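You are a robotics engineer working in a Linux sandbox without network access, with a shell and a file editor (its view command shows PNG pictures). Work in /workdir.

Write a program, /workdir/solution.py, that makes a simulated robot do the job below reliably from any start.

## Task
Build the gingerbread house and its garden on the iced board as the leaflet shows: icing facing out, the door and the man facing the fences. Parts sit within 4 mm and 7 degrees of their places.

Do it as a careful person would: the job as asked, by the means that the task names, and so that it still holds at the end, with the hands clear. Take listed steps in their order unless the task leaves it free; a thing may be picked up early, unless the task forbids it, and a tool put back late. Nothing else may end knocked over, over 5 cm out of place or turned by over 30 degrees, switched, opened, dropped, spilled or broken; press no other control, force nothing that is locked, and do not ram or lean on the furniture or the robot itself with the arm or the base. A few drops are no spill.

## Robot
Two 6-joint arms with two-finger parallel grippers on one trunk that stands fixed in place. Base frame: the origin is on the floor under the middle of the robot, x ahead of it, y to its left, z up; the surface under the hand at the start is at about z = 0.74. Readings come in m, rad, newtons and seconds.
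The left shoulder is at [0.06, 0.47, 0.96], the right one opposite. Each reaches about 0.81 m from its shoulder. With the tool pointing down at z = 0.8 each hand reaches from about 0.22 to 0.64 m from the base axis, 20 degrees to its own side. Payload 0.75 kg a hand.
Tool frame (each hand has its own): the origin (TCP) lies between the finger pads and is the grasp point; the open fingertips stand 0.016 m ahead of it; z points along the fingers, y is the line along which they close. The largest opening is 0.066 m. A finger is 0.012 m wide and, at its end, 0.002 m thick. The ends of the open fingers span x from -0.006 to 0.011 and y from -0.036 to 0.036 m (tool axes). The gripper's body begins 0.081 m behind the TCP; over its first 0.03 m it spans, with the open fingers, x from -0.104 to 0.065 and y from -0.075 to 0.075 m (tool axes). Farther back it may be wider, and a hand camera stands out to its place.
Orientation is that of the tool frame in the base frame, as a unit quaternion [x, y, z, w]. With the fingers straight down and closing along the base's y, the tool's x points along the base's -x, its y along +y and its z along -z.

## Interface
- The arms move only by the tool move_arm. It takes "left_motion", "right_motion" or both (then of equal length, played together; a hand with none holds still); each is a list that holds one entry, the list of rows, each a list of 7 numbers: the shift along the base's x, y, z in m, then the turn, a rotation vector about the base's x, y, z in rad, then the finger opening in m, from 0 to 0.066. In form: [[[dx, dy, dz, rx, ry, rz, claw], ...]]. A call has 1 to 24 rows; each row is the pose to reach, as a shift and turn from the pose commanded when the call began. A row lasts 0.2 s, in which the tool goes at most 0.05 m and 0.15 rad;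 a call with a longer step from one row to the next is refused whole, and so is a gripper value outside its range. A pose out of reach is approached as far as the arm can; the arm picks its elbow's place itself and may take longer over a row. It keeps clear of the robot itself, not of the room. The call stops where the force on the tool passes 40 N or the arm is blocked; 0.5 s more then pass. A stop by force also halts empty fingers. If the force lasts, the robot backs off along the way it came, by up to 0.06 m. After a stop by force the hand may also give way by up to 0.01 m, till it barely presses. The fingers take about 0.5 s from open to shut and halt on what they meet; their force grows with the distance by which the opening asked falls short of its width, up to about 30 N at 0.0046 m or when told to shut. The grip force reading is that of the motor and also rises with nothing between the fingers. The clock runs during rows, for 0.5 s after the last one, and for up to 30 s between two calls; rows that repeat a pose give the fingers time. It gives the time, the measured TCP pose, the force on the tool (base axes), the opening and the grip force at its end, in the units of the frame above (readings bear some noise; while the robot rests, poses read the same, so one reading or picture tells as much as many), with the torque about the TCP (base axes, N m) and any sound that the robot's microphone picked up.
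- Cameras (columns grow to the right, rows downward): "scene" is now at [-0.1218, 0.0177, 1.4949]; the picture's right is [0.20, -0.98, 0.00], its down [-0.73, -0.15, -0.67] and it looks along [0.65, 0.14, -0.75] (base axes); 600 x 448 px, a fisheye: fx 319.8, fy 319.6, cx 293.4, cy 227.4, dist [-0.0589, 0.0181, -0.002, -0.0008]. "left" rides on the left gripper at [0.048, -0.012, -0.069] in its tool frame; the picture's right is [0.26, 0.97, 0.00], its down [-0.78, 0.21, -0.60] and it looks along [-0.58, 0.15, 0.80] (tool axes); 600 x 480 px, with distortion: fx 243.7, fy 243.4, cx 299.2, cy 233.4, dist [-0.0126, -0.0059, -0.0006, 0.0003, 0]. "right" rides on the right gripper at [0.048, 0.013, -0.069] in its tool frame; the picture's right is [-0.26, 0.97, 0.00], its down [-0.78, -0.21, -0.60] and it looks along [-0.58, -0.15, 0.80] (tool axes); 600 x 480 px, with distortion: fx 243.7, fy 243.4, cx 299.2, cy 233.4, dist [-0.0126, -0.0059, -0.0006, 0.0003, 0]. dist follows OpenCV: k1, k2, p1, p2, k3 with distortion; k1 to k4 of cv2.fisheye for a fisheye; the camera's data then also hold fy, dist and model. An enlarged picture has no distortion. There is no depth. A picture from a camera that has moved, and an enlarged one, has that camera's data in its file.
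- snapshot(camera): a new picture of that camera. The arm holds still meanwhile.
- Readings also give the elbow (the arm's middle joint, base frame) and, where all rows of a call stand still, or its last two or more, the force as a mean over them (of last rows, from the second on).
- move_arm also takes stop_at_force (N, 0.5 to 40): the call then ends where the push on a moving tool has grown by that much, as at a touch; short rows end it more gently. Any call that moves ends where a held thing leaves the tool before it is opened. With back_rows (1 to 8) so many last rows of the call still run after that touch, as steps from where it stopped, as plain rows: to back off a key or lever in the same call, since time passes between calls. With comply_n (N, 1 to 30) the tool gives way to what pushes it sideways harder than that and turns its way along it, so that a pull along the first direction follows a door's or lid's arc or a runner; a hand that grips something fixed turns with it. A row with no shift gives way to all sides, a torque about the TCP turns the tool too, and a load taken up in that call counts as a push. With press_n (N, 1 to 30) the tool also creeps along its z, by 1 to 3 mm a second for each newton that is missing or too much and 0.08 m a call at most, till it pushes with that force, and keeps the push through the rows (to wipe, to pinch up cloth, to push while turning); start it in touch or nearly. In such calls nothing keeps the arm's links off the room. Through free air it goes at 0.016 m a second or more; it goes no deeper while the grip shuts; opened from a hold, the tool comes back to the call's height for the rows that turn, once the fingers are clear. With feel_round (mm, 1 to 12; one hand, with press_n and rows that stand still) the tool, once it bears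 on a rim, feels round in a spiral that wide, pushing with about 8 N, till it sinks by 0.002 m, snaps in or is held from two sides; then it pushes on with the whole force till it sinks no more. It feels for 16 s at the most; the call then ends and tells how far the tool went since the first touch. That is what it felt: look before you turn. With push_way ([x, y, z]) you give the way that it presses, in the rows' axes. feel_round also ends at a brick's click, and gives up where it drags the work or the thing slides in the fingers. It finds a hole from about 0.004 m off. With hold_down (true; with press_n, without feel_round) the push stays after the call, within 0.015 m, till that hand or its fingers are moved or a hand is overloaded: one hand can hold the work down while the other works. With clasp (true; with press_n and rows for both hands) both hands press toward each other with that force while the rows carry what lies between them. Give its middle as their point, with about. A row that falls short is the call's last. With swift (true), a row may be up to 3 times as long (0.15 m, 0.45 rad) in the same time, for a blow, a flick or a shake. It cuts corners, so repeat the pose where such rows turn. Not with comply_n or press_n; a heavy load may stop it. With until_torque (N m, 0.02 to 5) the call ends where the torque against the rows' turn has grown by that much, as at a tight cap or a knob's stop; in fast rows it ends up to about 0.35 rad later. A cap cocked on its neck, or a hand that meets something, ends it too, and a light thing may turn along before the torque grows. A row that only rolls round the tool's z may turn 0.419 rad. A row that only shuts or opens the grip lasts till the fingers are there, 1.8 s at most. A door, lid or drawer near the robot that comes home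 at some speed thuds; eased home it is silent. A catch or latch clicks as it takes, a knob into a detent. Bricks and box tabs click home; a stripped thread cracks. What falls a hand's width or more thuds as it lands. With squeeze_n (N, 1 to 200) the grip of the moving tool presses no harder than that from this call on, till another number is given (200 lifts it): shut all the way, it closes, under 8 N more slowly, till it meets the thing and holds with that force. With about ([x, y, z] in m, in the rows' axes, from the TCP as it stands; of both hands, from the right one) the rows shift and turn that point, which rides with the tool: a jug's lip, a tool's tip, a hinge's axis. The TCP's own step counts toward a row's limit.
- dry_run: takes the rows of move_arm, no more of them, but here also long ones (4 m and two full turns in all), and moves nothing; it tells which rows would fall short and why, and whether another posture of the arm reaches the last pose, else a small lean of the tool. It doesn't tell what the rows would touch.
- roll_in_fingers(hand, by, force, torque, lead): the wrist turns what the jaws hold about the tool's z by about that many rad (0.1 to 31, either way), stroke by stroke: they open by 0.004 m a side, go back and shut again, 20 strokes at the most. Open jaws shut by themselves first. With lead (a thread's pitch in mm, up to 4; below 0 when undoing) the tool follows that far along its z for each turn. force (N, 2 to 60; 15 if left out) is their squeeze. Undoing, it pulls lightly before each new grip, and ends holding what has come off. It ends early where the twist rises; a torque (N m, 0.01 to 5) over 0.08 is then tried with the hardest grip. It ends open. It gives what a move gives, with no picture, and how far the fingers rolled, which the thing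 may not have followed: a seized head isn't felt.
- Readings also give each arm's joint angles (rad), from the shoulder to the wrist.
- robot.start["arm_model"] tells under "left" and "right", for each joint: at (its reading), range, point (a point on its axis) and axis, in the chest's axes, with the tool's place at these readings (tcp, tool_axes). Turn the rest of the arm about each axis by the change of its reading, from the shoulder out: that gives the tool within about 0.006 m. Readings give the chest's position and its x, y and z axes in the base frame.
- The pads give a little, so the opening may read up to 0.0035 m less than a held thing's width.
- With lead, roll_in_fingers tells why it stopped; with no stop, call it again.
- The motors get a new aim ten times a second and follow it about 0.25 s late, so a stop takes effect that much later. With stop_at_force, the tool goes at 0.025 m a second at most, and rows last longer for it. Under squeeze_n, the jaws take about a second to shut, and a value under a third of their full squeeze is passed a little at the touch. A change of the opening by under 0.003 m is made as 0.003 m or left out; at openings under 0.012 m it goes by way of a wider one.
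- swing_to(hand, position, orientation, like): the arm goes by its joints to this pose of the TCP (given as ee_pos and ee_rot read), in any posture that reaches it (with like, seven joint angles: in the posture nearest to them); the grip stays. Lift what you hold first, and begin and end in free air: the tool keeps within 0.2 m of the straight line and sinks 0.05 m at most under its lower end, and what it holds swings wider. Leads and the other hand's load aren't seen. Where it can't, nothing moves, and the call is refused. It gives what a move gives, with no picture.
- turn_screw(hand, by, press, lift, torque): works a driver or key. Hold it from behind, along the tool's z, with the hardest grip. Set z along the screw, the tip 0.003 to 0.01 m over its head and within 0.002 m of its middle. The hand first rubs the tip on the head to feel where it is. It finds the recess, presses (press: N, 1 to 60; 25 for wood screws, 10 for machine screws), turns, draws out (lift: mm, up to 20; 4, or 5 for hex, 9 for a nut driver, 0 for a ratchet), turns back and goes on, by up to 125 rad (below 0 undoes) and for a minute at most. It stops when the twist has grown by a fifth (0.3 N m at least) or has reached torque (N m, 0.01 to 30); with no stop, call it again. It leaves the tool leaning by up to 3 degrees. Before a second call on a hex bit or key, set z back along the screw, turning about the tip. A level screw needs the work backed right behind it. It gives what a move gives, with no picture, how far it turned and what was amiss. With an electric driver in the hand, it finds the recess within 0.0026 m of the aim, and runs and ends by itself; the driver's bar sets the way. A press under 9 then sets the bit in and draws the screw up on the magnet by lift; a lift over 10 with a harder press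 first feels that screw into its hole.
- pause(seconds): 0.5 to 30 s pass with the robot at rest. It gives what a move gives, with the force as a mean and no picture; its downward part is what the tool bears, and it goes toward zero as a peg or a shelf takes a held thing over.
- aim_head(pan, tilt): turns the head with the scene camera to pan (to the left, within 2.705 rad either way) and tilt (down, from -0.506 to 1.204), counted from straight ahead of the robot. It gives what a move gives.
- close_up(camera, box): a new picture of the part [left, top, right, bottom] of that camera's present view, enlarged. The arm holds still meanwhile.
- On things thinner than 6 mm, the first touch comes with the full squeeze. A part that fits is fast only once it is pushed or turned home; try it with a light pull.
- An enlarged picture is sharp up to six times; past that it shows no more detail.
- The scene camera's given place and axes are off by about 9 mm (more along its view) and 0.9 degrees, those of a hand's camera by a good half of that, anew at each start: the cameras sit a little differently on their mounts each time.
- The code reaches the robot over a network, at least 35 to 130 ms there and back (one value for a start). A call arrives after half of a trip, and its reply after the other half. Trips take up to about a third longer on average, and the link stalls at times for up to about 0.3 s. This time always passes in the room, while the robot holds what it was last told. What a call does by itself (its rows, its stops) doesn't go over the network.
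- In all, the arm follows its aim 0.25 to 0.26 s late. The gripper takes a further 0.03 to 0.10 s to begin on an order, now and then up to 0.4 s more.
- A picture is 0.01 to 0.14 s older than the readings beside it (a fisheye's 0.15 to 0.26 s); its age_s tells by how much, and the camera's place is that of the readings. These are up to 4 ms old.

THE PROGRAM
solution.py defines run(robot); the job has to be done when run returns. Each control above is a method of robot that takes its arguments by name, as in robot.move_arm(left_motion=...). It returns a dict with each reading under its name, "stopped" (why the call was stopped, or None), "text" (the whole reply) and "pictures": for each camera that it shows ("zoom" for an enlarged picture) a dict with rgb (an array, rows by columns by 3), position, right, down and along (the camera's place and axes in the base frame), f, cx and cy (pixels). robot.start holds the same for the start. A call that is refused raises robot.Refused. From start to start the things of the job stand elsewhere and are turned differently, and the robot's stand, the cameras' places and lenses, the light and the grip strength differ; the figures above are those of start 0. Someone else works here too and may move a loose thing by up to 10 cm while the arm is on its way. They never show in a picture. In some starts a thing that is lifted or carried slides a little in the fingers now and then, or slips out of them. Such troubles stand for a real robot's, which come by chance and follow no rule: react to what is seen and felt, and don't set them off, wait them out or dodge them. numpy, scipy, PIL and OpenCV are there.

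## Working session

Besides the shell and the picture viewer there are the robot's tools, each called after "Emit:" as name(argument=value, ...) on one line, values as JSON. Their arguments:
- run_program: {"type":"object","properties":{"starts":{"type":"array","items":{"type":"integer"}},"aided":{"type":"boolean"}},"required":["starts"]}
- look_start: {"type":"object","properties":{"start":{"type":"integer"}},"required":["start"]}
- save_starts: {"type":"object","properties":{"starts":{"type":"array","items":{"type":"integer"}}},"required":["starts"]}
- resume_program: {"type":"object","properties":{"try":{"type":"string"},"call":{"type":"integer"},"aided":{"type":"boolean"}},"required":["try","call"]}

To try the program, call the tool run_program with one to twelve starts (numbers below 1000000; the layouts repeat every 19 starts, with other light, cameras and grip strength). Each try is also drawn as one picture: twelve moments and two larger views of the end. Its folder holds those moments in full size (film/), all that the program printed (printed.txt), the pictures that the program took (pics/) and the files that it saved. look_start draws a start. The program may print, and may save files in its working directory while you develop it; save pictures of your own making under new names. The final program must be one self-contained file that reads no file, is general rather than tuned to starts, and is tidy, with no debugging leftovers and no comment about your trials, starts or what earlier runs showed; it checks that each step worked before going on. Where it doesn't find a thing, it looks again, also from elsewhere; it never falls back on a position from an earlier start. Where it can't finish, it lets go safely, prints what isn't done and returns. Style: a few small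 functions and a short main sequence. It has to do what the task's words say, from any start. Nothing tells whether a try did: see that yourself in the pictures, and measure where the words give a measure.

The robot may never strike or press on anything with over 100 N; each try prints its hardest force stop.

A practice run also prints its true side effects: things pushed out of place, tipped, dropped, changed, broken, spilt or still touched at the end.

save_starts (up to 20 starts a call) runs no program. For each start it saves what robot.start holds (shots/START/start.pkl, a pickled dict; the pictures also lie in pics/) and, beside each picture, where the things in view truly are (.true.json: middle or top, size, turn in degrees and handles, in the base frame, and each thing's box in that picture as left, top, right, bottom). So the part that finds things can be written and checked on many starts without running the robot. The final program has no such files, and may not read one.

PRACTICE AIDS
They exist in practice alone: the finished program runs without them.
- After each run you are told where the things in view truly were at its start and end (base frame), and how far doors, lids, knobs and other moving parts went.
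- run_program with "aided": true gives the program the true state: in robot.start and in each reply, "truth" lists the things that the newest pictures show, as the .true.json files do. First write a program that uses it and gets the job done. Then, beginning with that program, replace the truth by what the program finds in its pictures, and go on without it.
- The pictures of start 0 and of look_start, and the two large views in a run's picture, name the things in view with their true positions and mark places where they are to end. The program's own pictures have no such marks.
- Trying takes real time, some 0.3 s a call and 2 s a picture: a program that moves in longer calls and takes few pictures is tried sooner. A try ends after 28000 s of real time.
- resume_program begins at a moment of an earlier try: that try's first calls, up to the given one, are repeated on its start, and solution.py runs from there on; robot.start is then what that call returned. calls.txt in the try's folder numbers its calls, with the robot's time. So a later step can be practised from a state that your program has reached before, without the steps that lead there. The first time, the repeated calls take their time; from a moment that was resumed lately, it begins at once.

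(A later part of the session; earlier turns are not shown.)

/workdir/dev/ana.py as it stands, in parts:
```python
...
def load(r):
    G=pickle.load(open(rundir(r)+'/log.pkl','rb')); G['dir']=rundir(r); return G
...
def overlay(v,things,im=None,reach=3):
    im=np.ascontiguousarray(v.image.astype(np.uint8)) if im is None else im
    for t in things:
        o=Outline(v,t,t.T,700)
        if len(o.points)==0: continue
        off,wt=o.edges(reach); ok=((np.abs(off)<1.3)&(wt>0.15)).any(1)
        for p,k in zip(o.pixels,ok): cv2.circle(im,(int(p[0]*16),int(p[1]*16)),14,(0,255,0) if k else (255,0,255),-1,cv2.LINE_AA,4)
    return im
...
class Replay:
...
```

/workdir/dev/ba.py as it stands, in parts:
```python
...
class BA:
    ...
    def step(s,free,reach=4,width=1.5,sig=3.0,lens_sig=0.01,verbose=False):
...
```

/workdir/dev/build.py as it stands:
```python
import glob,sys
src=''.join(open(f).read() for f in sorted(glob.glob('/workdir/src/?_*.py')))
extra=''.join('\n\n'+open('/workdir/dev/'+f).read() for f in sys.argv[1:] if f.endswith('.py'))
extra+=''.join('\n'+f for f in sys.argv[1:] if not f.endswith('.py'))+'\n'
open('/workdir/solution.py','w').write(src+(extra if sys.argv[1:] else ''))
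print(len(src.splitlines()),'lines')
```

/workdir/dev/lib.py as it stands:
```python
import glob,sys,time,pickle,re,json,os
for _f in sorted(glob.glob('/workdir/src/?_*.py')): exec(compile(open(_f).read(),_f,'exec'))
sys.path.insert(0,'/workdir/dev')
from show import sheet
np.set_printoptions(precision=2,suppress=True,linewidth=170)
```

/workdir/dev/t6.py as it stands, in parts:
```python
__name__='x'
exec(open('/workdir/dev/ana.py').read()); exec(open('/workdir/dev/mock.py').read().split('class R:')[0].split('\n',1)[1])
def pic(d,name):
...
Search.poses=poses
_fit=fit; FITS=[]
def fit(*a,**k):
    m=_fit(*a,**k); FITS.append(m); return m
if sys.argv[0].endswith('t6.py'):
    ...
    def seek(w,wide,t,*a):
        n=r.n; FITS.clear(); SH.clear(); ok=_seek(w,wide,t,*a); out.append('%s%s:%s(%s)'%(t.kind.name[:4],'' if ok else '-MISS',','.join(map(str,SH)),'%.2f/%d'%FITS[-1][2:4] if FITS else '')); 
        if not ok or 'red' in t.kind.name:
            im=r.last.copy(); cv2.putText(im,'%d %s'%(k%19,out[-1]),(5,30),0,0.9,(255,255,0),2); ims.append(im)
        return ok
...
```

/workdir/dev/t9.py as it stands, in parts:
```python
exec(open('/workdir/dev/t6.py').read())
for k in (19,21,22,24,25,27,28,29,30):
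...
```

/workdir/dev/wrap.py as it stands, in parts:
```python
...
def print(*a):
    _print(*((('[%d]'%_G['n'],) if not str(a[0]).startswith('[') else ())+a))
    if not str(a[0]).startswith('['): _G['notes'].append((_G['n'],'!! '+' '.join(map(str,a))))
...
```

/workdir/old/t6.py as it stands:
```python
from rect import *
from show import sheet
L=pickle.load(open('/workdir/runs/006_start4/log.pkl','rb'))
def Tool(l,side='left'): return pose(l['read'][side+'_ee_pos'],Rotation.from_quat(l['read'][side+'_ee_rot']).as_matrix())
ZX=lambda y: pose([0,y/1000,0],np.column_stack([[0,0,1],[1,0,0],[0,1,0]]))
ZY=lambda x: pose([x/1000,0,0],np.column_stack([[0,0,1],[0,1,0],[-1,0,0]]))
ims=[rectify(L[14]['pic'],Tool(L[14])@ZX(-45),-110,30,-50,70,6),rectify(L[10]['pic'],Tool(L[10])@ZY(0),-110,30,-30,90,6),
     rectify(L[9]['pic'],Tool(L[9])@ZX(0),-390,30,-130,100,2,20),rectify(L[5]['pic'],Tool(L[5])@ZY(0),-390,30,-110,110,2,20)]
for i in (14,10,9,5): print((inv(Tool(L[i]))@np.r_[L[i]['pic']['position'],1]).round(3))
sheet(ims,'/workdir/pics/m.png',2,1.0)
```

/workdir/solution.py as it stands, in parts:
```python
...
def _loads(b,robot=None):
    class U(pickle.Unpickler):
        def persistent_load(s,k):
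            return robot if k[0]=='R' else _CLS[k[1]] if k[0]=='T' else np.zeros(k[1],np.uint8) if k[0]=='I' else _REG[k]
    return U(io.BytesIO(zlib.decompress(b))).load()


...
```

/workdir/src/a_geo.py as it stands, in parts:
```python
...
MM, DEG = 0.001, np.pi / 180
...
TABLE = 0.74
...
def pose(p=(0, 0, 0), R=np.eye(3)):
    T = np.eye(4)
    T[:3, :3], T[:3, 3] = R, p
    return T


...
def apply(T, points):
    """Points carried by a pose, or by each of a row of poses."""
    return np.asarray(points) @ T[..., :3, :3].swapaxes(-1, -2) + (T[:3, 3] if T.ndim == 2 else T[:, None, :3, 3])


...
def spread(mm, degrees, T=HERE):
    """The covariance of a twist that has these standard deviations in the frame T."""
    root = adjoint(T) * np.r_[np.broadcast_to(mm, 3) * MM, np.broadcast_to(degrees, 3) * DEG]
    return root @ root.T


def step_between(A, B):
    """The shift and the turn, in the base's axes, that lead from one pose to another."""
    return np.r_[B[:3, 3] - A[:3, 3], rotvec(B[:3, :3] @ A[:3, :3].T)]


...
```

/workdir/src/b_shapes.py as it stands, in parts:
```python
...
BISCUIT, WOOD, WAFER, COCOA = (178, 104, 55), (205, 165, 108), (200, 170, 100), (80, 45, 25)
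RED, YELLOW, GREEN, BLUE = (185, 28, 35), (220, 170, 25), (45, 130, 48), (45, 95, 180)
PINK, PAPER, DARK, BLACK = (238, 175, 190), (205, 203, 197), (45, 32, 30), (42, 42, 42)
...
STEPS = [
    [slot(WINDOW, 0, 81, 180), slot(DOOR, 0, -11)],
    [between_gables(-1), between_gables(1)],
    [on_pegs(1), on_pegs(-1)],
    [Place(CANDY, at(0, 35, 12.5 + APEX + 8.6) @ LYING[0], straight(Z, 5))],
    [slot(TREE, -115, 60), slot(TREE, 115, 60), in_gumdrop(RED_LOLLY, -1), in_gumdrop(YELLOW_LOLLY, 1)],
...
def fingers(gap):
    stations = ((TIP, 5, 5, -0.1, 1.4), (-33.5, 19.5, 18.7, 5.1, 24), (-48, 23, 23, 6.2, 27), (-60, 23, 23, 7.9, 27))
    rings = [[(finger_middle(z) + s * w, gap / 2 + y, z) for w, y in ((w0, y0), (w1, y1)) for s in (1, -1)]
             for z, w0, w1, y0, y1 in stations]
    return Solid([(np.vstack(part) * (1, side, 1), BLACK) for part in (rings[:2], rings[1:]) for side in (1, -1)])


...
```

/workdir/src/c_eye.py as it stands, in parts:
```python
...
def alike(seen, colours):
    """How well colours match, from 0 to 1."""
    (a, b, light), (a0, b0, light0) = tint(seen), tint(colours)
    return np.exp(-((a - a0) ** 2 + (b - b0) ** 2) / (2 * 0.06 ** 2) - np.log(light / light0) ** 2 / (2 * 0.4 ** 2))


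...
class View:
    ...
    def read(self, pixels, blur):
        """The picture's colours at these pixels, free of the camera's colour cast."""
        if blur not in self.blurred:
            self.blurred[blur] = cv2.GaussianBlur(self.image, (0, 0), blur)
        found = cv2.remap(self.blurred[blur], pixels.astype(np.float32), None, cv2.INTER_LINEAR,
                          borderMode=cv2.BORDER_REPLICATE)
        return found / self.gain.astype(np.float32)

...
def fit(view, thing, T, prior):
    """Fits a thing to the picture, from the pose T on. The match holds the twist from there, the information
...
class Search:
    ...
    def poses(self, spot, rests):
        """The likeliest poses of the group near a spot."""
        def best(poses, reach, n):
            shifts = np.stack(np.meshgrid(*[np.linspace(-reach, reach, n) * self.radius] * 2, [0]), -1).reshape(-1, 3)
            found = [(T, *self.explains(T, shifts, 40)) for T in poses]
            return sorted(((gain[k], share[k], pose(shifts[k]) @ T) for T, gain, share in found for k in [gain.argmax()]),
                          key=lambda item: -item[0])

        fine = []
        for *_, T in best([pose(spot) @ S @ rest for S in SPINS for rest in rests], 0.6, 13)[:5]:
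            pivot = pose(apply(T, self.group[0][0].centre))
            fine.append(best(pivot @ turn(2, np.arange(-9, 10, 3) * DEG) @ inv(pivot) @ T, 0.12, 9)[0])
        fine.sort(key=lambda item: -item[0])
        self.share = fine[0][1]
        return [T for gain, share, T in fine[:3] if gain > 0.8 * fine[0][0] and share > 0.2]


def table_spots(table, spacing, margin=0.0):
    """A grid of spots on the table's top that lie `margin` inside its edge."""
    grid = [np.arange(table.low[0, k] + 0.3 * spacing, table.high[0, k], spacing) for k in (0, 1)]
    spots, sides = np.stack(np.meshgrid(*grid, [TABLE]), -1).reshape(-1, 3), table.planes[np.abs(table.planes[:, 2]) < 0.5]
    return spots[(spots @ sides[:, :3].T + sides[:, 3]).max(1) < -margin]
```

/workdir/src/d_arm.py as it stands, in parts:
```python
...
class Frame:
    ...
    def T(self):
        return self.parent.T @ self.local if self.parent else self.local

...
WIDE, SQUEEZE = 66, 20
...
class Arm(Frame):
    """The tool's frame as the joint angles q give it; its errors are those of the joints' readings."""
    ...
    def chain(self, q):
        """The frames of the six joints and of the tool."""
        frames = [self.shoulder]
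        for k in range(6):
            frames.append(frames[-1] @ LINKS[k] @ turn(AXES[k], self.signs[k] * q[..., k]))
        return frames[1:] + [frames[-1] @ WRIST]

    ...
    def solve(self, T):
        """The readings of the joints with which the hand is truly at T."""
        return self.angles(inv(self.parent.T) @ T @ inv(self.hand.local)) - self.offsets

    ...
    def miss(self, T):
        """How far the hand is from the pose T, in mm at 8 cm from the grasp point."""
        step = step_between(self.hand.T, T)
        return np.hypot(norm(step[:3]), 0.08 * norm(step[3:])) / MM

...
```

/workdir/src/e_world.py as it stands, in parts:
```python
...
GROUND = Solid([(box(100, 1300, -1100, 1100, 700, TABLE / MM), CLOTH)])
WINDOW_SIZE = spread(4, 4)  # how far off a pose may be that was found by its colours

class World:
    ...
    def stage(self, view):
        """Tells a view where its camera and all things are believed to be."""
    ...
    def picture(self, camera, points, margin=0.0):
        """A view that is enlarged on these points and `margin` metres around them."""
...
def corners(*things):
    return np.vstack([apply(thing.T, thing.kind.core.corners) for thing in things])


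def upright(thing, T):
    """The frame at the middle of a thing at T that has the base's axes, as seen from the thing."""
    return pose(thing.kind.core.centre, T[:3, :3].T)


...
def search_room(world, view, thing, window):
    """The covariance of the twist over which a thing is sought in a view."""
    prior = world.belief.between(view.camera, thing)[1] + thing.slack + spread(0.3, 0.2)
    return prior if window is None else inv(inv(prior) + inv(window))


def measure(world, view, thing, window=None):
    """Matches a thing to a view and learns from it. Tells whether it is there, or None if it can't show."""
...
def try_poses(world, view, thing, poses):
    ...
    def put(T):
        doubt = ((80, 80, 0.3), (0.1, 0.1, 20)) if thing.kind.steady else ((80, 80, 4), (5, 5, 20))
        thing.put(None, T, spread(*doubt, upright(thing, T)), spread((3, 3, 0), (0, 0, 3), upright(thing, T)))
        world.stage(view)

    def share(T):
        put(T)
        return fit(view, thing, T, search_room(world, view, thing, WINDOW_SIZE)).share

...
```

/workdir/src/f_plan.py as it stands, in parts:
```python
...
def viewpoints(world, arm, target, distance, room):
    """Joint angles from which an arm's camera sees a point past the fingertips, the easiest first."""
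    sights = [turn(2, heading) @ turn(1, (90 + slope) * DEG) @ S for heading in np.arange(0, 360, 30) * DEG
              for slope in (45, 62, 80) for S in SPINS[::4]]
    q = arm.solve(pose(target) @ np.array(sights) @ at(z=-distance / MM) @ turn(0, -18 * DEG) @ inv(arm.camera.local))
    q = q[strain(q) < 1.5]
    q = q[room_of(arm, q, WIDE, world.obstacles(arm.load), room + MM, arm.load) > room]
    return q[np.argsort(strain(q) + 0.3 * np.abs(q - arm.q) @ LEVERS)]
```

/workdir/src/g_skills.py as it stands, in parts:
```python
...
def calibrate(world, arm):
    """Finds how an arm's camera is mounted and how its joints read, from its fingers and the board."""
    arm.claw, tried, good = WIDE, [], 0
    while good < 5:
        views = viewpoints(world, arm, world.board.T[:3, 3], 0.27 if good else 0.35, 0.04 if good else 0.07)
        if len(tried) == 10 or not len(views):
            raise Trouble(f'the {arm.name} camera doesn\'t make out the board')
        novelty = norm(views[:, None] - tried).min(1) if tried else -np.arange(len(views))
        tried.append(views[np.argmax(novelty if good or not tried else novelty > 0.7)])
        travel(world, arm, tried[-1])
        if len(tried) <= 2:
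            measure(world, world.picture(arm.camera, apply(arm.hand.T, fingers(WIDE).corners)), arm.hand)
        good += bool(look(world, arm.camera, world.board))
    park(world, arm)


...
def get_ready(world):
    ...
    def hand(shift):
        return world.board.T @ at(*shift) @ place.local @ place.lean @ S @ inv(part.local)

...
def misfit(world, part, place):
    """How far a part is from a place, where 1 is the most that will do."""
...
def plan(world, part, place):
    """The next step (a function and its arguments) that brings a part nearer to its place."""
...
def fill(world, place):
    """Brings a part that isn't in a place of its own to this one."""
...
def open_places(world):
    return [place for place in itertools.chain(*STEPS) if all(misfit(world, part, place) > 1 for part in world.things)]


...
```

```bash
cd /workdir; timeout 100 python - <<'EOF'
def sub(f,a,b,n=1):
    t=open('src/'+f).read(); assert t.count(a)>=1,(f,a); open('src/'+f,'w').write(t.replace(a,b) if n==0 else t.replace(a,b,n))
sub('b_shapes.py',"(185, 28, 35), (220, 170, 25)","(180, 36, 42), (215, 168, 30)")
sub('c_eye.py',"""    return np.exp(-((a - a0) ** 2 + (b - b0) ** 2) / (2 * 0.06 ** 2) - np.log""","""    variance = np.maximum(0.06 ** 2, 0.27 ** 2 * (a0 ** 2 + b0 ** 2))
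    return np.exp(-((a - a0) ** 2 + (b - b0) ** 2) / (2 * variance) - np.log""")
sub('e_world.py',"return pose(thing.kind.core.centre, T[:3, :3].T)","return pose(thing.kind.core.corners.mean(0), T[:3, :3].T)")
sub('e_world.py',"((80, 80, 4), (5, 5, 20))","((80, 80, 2), (8, 8, 20))")
sub('e_world.py',"WINDOW_SIZE = spread(4, 4)","WINDOW_SIZE = spread(5, 6)")
t=open('dev/t6.py').read()
t=t.replace("if not ok or 'red' in t.kind.name:","if r.n>n and (not ok or 'red' in t.kind.name):").replace("im=r.last.copy();","im=r.last.copy(); im=overlay(VIEW[0],[t]) if ok else im;").replace("_fit=fit; FITS=[]","VIEW=[0]\n_fit=fit; FITS=[]").replace("    m=_fit(*a,**k);","    VIEW[0]=a[0]; m=_fit(*a,**k);").replace("ok=_seek(w,wide,t,*a);","ok=_seek(w,wide,t,*a); w.stage(VIEW[0]) if ok else 0;")
open('dev/t6.py','w').write(t)
EOF
(timeout 550 python dev/t6.py 19 20 21 22 23 24 > /tmp/a.txt 2>&1 &  timeout 550 python dev/t6.py 25 26 27 28 29 30 > /tmp/b.txt 2>&1; wait); cat /tmp/a.txt /tmp/b.txt | sed 's/0\.\([0-9]\)/.\1/g; s/\/450//g; s/ iced.*trim:[^ ]*//; s/roof:[^ ]* //g'; timeout 20 python -c "
import cv2,numpy as np
a,b=cv2.imread('pics/m19.png'),cv2.imread('pics/m25.png'); cv2.imwrite('pics/m.png',np.vstack([a,b]))"
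```

```text
0 leaf:.33(.99/336) cand:.57(.73/207) red :.5(.78/129) yell:.59(.76/119) ERR ['red lollipop 41'] 13s
1 leaf:.35(1.00/314) cand:.59(.66/145) red :.57(.82/97) yell:.5,.59(.80/138) ERR [] 13s
2 leaf:.38(.78/305) cand:.6(.78/186) red :.6(.87/106) yell:.65(.81/118) ERR [] 11s
3 leaf:.39(.97/340) cand:.6(.83/252) red :.53(.80/133) yell:.63(.81/135) ERR [] 11s
4 leaf:.37(.95/337) cand:.27,.26,.62(.68/143) red :.73(.92/187) yell:.71(.68/151) ERR ['yellow lollipop 12'] 14s
5 leaf:.38(.99/341) cand:.58(.60/157) red :.66(.70/172) yell:.71(.81/150) ERR [] 12s
6 leaf:.37(.99/333) cand:.63(.69/168) red :.59(.87/130) yell:.63(.85/158) ERR [] 12s
7 leaf:.36(.58/243) cand:.27,.58(.71/268) red :.67(.89/161) yell:.67(.70/126) ERR ['roof 13'] 12s
8 leaf:.4(.84/313) cand:.66(.75/182) red :.63(.90/165) yell-MISS:.21,.19(.12/112) yell-MISS:.2,.19(.13/111) ERR [] 14s
9 leaf:.36(.93/337) cand:.26,.3,.54(.62/144) red :.59(.77/142) yell:.68(.84/165) ERR [] 12s
10 leaf:.36(.96/274) cand:.25,.58(.78/202) red :.66(.86/167) yell:.68(.79/104) ERR [] 13s
11 leaf:.38(.99/339) cand:.29,.63(.70/202) red :.6(.76/158) yell:.64(.79/131) ERR ['red lollipop 14'] 13s
```

View /workdir/pics/m.png

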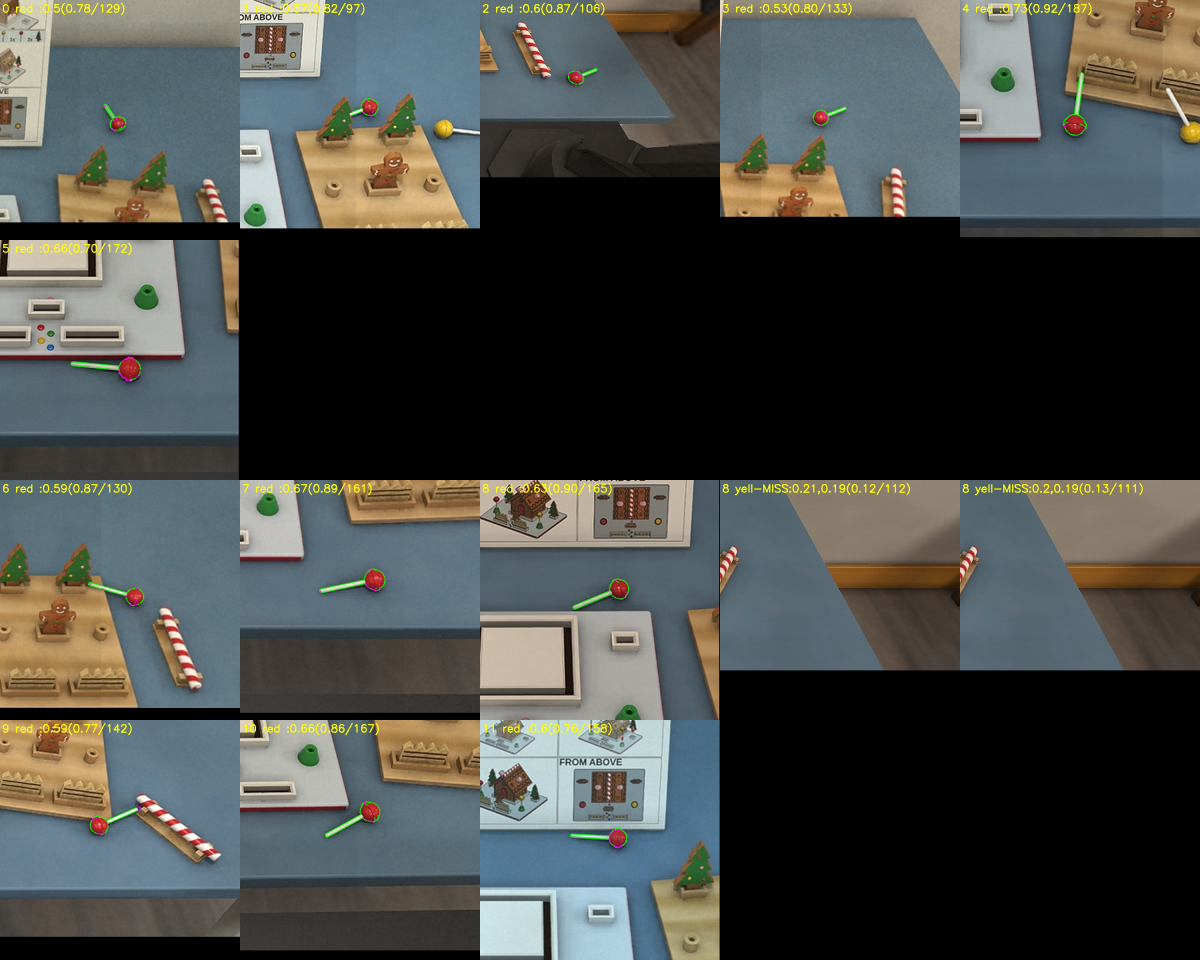

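```bash
cd /workdir; timeout 100 python - <<'EOF'
def sub(f,a,b,n=1):
    t=open('src/'+f).read(); assert t.count(a)>=1,(f,a); open('src/'+f,'w').write(t.replace(a,b) if n==0 else t.replace(a,b,n))
sub('c_eye.py',"""            return sorted(((gain[k], share[k], pose(shifts[k]) @ T) for T, gain, share in found for k in [gain.argmax()]),
                          key=lambda item: -item[0])
""","""            return sorted(((gain[k] * lowness(self.group[0][0], T), share[k], pose(shifts[k]) @ T)
                           for T, gain, share in found for k in [gain.argmax()]), key=lambda item: -item[0])
""")
sub('c_eye.py',"        self.share = fine[0][1]\n","")
sub('c_eye.py',"share > 0.2]","share > 0.22]")
sub('c_eye.py',"def table_spots","""def lowness(solid, T):
    \"\"\"A weight that favours the lower of two poses that look the same.\"\"\"
    return np.exp(-8 * (apply(T, solid.centre)[2] - TABLE))


def table_spots""")
sub('e_world.py',"        return fit(view, thing, T, search_room(world, view, thing, WINDOW_SIZE)).share","        return fit(view, thing, T, search_room(world, view, thing, WINDOW_SIZE)).share * lowness(thing.kind.core, T)")
sub('g_skills.py',"    arm.claw, tried, good = WIDE, [], 0\n","    arm.claw, tried, good, mount = WIDE, [], 0, 0\n")
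sub('g_skills.py',"""        if len(tried) <= 2:
            measure(world, world.picture(arm.camera, apply(arm.hand.T, fingers(WIDE).corners)), arm.hand)
""","""        if mount < 2:
            mount += bool(measure(world, world.picture(arm.camera, apply(arm.hand.T, fingers(WIDE).corners)), arm.hand))
""")
sub('g_skills.py',"while good < 5:","while good < 4 or mount < 2:")
sub('g_skills.py',"0.3 * np.abs(q - arm.q)","0.3 * np.abs(q - arm.q)",0) if 0 else 0
EOF
cat > dev/x2.py <<'EOF'
def _main(robot):
    w=World(robot); get_ready(w)
    for place in list(itertools.chain(*STEPS))[:2]:
        part=next(t for t in w.things if t.kind is place.kind)
        for _ in range(4):
            if misfit(w,part,place)<=1: break
            step,*a=plan(w,part,place); step(w,*a)
EOF
python dev/build.py keep.py wrap.py x2.py; timeout 60 python -c "import solution"
```

```text
1656 lines
```

Emit:
run_program(starts=[8,13,12], aided=true)

```text
start 8: the program ran to its end; ended at 107 s after 54 calls; force stops 0; side effects: none; picture: runs/008_start8/film.png
truly, at the start (base frame, m): iced board middle [0.392, 0.028, 0.756], turned -90.0 degrees; gingerbread door gable middle [0.453, 0.266, 0.812], turned -95.0 degrees; gingerbread window gable middle [0.524, 0.259, 0.812], turned -95.0 degrees; gingerbread side wall middle [0.315, 0.279, 0.783], turned -95.0 degrees; gingerbread side wall middle [0.384, 0.272, 0.783], turned -95.0 degrees; gingerbread roof middle [0.338, 0.443, 0.754], turned -121.0 degrees; gingerbread roof middle [0.5, 0.518, 0.754], turned 13.0 degrees; biscuit tree middle [0.485, -0.212, 0.793], turned -84.0 degrees; biscuit tree middle [0.493, -0.296, 0.793], turned -84.0 degrees; gingerbread man middle [0.404, -0.262, 0.786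], turned -84.0 degrees; wafer fence middle [0.315, -0.229, 0.772], turned -84.0 degrees; wafer fence middle [0.324, -0.313, 0.772], turned -84.0 degrees; red lollipop middle [0.525, -0.063, 0.752], turned 28.0 degrees; yellow lollipop middle [0.211, -0.173, 0.748], turned -180.0 degrees; candy stick middle [0.43, -0.418, 0.758], turned -128.0 degrees; wall stand middle [0.419, 0.269, 0.751], turned -95.0 degrees
truly, at the end (base frame, m): iced board middle [0.392, 0.028, 0.756], turned -90.0 degrees; gingerbread door gable middle [0.453, 0.266, 0.812], turned -95.0 degrees; gingerbread window gable middle [0.524, 0.259, 0.812], turned -95.0 degrees; gingerbread side wall middle [0.315, 0.279, 0.783], turned -95.0 degrees; gingerbread side wall middle [0.384, 0.272, 0.783], turned -95.0 degrees; gingerbread roof middle [0.338, 0.443, 0.754], turned -121.0 degrees; gingerbread roof middle [0.5, 0.518, 0.754], turned 13.0 degrees; biscuit tree middle [0.485, -0.212, 0.793], turned -84.0 degrees; biscuit tree middle [0.493, -0.296, 0.793], turned -84.0 degrees; gingerbread man middle [0.404, -0.262, 0.786], turned -84.0 degrees; wafer fence middle [0.315, -0.229, 0.772], turned -84.0 degrees; wafer fence middle [0.324, -0.313, 0.772], turned -84.0 degrees; red lollipop middle [0.525, -0.063, 0.752], turned 28.0 degrees; candy stick middle [0.43, -0.418, 0.758], turned -128.0 degrees; wall stand middle [0.419, 0.269, 0.751], turned -95.0 degrees; leaflet middle [0.71, 0.028, 0.873], turned -90.0 degrees
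Traceback (most recent call last):
  File "solution.py", line 1738, in run
    try: _main(_Robot(robot))
         ~~~~~^^^^^^^^^^^^^^^
  File "solution.py", line 1752, in _main
    step,*a=plan(w,part,place); step(w,*a)
                                ~~~~^^^^^^
  File "solution.py", line 1506, in pick_up
    if take(world, arm, part, G, grip):
       ~~~~^^^^^^^^^^^^^^^^^^^^^^^^^^^
  File "solution.py", line 1476, in take
    raise Trouble(f'the hand doesn\'t get to the {part.kind.name}')
<run_path>.Trouble: the hand doesn't get to the window gable

calls 54 sim 107 s real 441 s cpu 17 s

start 13: the program ran to its end; ended at 125 s after 55 calls; force stops 0; side effects: none; picture: runs/008_start13/film.png
truly, at the start (base frame, m): iced board middle [0.427, -0.007, 0.756], turned -90.0 degrees; gingerbread door gable middle [0.47, 0.229, 0.812], turned -91.0 degrees; gingerbread window gable middle [0.541, 0.228, 0.812], turned -91.0 degrees; gingerbread side wall middle [0.331, 0.232, 0.783], turned -91.0 degrees; gingerbread side wall middle [0.401, 0.23, 0.783], turned -91.0 degrees; gingerbread roof middle [0.347, 0.391, 0.754], turned -90.0 degrees; gingerbread roof middle [0.565, 0.474, 0.754], turned 73.0 degrees; biscuit tree middle [0.556, -0.258, 0.793], turned -98.0 degrees; biscuit tree middle [0.545, -0.342, 0.793], turned -98.0 degrees; gingerbread man middle [0.466, -0.289, 0.786], turned -98.0 degrees; wafer fence middle [0.387, -0.236, 0.772], turned -98.0 degrees; wafer fence middle [0.376, -0.319, 0.772], turned -98.0 degrees; red lollipop middle [0.592, -0.409, 0.748], turned 136.0 degrees; yellow lollipop middle [0.595, -0.19, 0.753], turned 145.0 degrees; candy stick middle [0.34, -0.431, 0.758], turned -115.0 degrees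; wall stand middle [0.436, 0.23, 0.751], turned -91.0 degrees
truly, at the end (base frame, m): iced board middle [0.427, -0.007, 0.756], turned -90.0 degrees; gingerbread door gable middle [0.47, 0.229, 0.812], turned -91.0 degrees; gingerbread window gable middle [0.541, 0.228, 0.812], turned -91.0 degrees; gingerbread side wall middle [0.331, 0.232, 0.783], turned -91.0 degrees; gingerbread side wall middle [0.401, 0.23, 0.783], turned -91.0 degrees; gingerbread roof middle [0.347, 0.391, 0.754], turned -90.0 degrees; gingerbread roof middle [0.565, 0.474, 0.754], turned 73.0 degrees; biscuit tree middle [0.556, -0.258, 0.793], turned -98.0 degrees; biscuit tree middle [0.545, -0.342, 0.793], turned -98.0 degrees; gingerbread man middle [0.466, -0.289, 0.786], turned -98.0 degrees; wafer fence middle [0.387, -0.236, 0.772], turned -98.0 degrees; wafer fence middle [0.376, -0.319, 0.772], turned -98.0 degrees; red lollipop middle [0.592, -0.409, 0.748], turned 136.0 degrees; yellow lollipop middle [0.595, -0.19, 0.753], turned 145.0 degrees; candy stick middle [0.34, -0.431, 0.758], turned -115.0 degrees; wall stand middle [0.436, 0.23, 0.751], turned -91.0 degrees
Traceback (most recent call last):
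  File "solution.py", line 1738, in run
    try: _main(_Robot(robot))
         ~~~~~^^^^^^^^^^^^^^^
  File "solution.py", line 1752, in _main
    step,*a=plan(w,part,place); step(w,*a)
                                ~~~~^^^^^^
  File "solution.py", line 1506, in pick_up
    if take(world, arm, part, G, grip):
       ~~~~^^^^^^^^^^^^^^^^^^^^^^^^^^^
  File "solution.py", line 1476, in take
    raise Trouble(f'the hand doesn\'t get to the {part.kind.name}')
<run_path>.Trouble: the hand doesn't get to the window gable

calls 55 sim 125 s real 507 s cpu 16 s

start 12: the program ran to its end; ended at 129 s after 79 calls; force stops 0; side effects: gb back is still touched; picture: runs/008_start12/film.png
truly, at the start (base frame, m): iced board middle [0.392, -0.113, 0.756], turned -90.0 degrees; gingerbread door gable middle [0.448, 0.139, 0.812], turned -88.0 degrees; gingerbread window gable middle [0.518, 0.142, 0.812], turned -88.0 degrees; gingerbread side wall middle [0.309, 0.133, 0.783], turned -88.0 degrees; gingerbread side wall middle [0.379, 0.136, 0.783], turned -88.0 degrees; gingerbread roof middle [0.353, 0.386, 0.754], turned -47.0 degrees; gingerbread roof middle [0.599, 0.341, 0.754], turned -126.0 degrees; biscuit tree middle [0.482, -0.343, 0.793], turned -90.0 degrees; biscuit tree middle [0.482, -0.427, 0.793], turned -90.0 degrees; gingerbread man middle [0.397, -0.385, 0.786], turned -90.0 degrees; wafer fence middle [0.312, -0.343, 0.772], turned -90.0 degrees; wafer fence middle [0.312, -0.427, 0.772], turned -90.0 degrees; red lollipop middle [0.518, -0.166, 0.748], turned -175.0 degrees; yellow lollipop middle [0.519, -0.367, 0.753], turned -137.0 degrees; candy stick middle [0.426, -0.572, 0.758], turned -116.0 degrees; wall stand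 middle [0.414, 0.138, 0.751], turned -88.0 degrees
truly, at the end (base frame, m): iced board middle [0.392, -0.113, 0.756], turned -90.0 degrees; gingerbread door gable middle [0.448, 0.139, 0.812], turned -88.0 degrees; gingerbread window gable middle [0.334, 0.062, 0.932], turned -113.0 degrees; gingerbread side wall middle [0.309, 0.133, 0.783], turned -88.0 degrees; gingerbread side wall middle [0.379, 0.136, 0.783], turned -88.0 degrees; gingerbread roof middle [0.353, 0.386, 0.754], turned -47.0 degrees; gingerbread roof middle [0.599, 0.341, 0.754], turned -126.0 degrees; biscuit tree middle [0.482, -0.343, 0.793], turned -90.0 degrees; biscuit tree middle [0.482, -0.427, 0.793], turned -90.0 degrees; gingerbread man middle [0.397, -0.385, 0.786], turned -90.0 degrees; wafer fence middle [0.312, -0.343, 0.772], turned -90.0 degrees; wafer fence middle [0.312, -0.427, 0.772], turned -90.0 degrees; red lollipop middle [0.518, -0.166, 0.748], turned -175.0 degrees; candy stick middle [0.426, -0.572, 0.758], turned -116.0 degrees; wall stand middle [0.414, 0.138, 0.751], turned -88.0 degrees; leaflet middle [0.71, -0.113, 0.873], turned -90.0 degrees
Traceback (most recent call last):
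  File "solution.py", line 1738, in run
    try: _main(_Robot(robot))
         ~~~~~^^^^^^^^^^^^^^^
  File "solution.py", line 1752, in _main
    step,*a=plan(w,part,place); step(w,*a)
                                ~~~~^^^^^^
  File "solution.py", line 1516, in hand_over
    if take(world, world.other(giver), part, G, grip):
       ~~~~^^^^^^^^^^^^^^^^^^^^^^^^^^^^^^^^^^^^^^^^^^
  File "solution.py", line 1476, in take
    raise Trouble(f'the hand doesn\'t get to the {part.kind.name}')
<run_path>.Trouble: the hand doesn't get to the window gable

calls 79 sim 129 s real 584 s cpu 22 s
```

```bash
cd /workdir; cat > dev/t5.py <<'EOF'
__name__='x'
exec(open('/workdir/dev/ana.py').read())
def replay(run,n0,verbose=True):
    G=load(run); n0=max(n for n in G['cks'] if n<=n0); r=Replay(G,n0); w=_loads(G['cks'][n0][1],r); return G,r,w
if sys.argv[0].endswith('t5.py'):
  _glide=Arm.glide
  def glide(s,T,pace):
    q0=s.q; goal=s.solve(T); b=s.bias; _glide(s,T,pace); e=step_between(T,s.hand.T)
    print(r.n,s.name[0],'move',np.degrees(goal-q0).round(1),'left',np.degrees(s.q-goal).round(2),'bias',np.degrees(b).round(1),'err',(e[:3]/MM).round(1),'%.1f'%s.miss(T))
  Arm.glide=glide
  for run in sys.argv[2:]:
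    G,r,w=replay(run,int(sys.argv[1])); print(run,r.n)
    place=open_places(w)[0]
    try:
        while 1: fill(w,open_places(w)[0])
    except (Replay.End,Replay.Refused,Trouble) as e: print('end',e)
EOF
timeout 300 python dev/t5.py 56 8:12 8:13 ; timeout 100 python dev/ana.py 8:12 ls 45 100
```

```text
8:12 55
58 l move [ 4.9  1.3 -1.4  2.9 -3.6  1.3] left [-0.04  0.08 -0.02  0.79  0.07 -0.38] bias [ 0.2  0.2  0.  -0.1 -0.4  0.2] err [ 2.  -0.   1.1] 2.5
59 l move [ 0.  -0.1  0.  -0.8 -0.1  0.4] left [-0.02 -0.23  0.26 -0.07 -0.12 -0.06] bias [ 0.1  0.3 -0.   0.3 -0.4 -0.2] err [-0.6  0.4  0.5] 0.9
61 l move [ 3.1  1.6 -1.8  2.7 -2.1  0.1] left [ 0.02  0.19 -0.39 -0.1   0.13  0.14] bias [ 0.1  0.1  0.3  0.3 -0.5 -0.2] err [ 0.9 -0.6  0.1] 1.1
62 l move [-0.  -0.2  0.4  0.1 -0.1 -0.1] left [ 0.04 -0.02  0.25  0.36  0.05 -0.31] bias [ 0.1  0.3 -0.1  0.2 -0.4 -0.1] err [-0.6 -0.3  0. ] 0.8
63 l move [-0.   0.  -0.3 -0.4 -0.1  0.3] left [ 0.05 -0.05  0.25  0.61 -0.44 -0.54] bias [ 0.2  0.3  0.1  0.2 -0.3 -0.1] err [ 1.1 -0.  -0.5] 1.5
64 l move [-0.1  0.1 -0.3 -0.6  0.4  0.5] left [ 0.05 -0.02 -0.37 -0.39 -0.11  0.23] bias [ 0.2  0.2  0.4  0.8 -0.3 -0.6] err [ 1.  -0.5  0.6] 1.4
66 l move [ 0.  -2.5  0.9 -0.6 -0.   1.7] left [-0.01  0.07  0.15 -0.31 -0.04  0.23] bias [ 0.3  0.2  0.   0.3 -0.4 -0.3] err [-1.5  0.4 -2. ] 2.6
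67 l move [ 0.  -3.7  0.9 -0.7  0.1  2.6] left [ 0.01  0.02  0.04 -0.29 -0.03  0.16] bias [ 0.3  0.2  0.2  0.3 -0.4 -0.3] err [-0.9  0.1 -1. ] 1.5
78 r move [ 3.4  1.4  1.  -1.2 -4.9  2.5] left [-0.04  0.04  0.29  0.54 -0.38  0.28] bias [-0.  -0.1  0.5 -0.  -0.  -0.8] err [ 0.2  0.7 -0.8] 1.6
79 r move [ 0.  -0.  -0.3 -0.5  0.4 -0.3] left [ 0.01 -0.16 -0.26 -0.11 -0.38  0.25] bias [-0.1 -0.   0.8  0.5 -0.  -0.8] err [1.8 1.2 2.9] 3.7
the hand doesn't get to the window gable
end move_arm
8:13 55
end move_arm
24:n46 r fingers + 0.77/400 d0.1,0.0 | 25:n47 r iced boar + 0.93/450 d1.8,0.1 | 26:n50 r iced boar + 0.91/450 d0.2,0.0 | 27:n53 r iced boar + 0.85/450 d0.2,0.0
#55 pick_up left window gable
28:n57 l wall stan NO 0.46/450 | 29:n57 l window ga + 0.84/329 d0.4,0.9 | 30:n60 l wall stan + 0.57/401 d0.5,0.1 | 31:n60 l window ga + 0.78/450 d0.6,0.5 | 32:n68 s window ga* + 0.83/450 d0.4,1.1 | 33:n69 l window ga* + 0.78/450 0.74/450 d1.2,0.5
#69 hand_over left window gable
34:n72 s window ga* + 0.70/450 0.69/450 d2.2,3.4 | 35:n73 l window ga* + 0.68/450 0.70/450 d1.9,1.5 | 36:n76 r window ga* NO 0.43/368 | 37:n77 s window ga* + 0.69/450 0.71/450 d3.3,2.0
```

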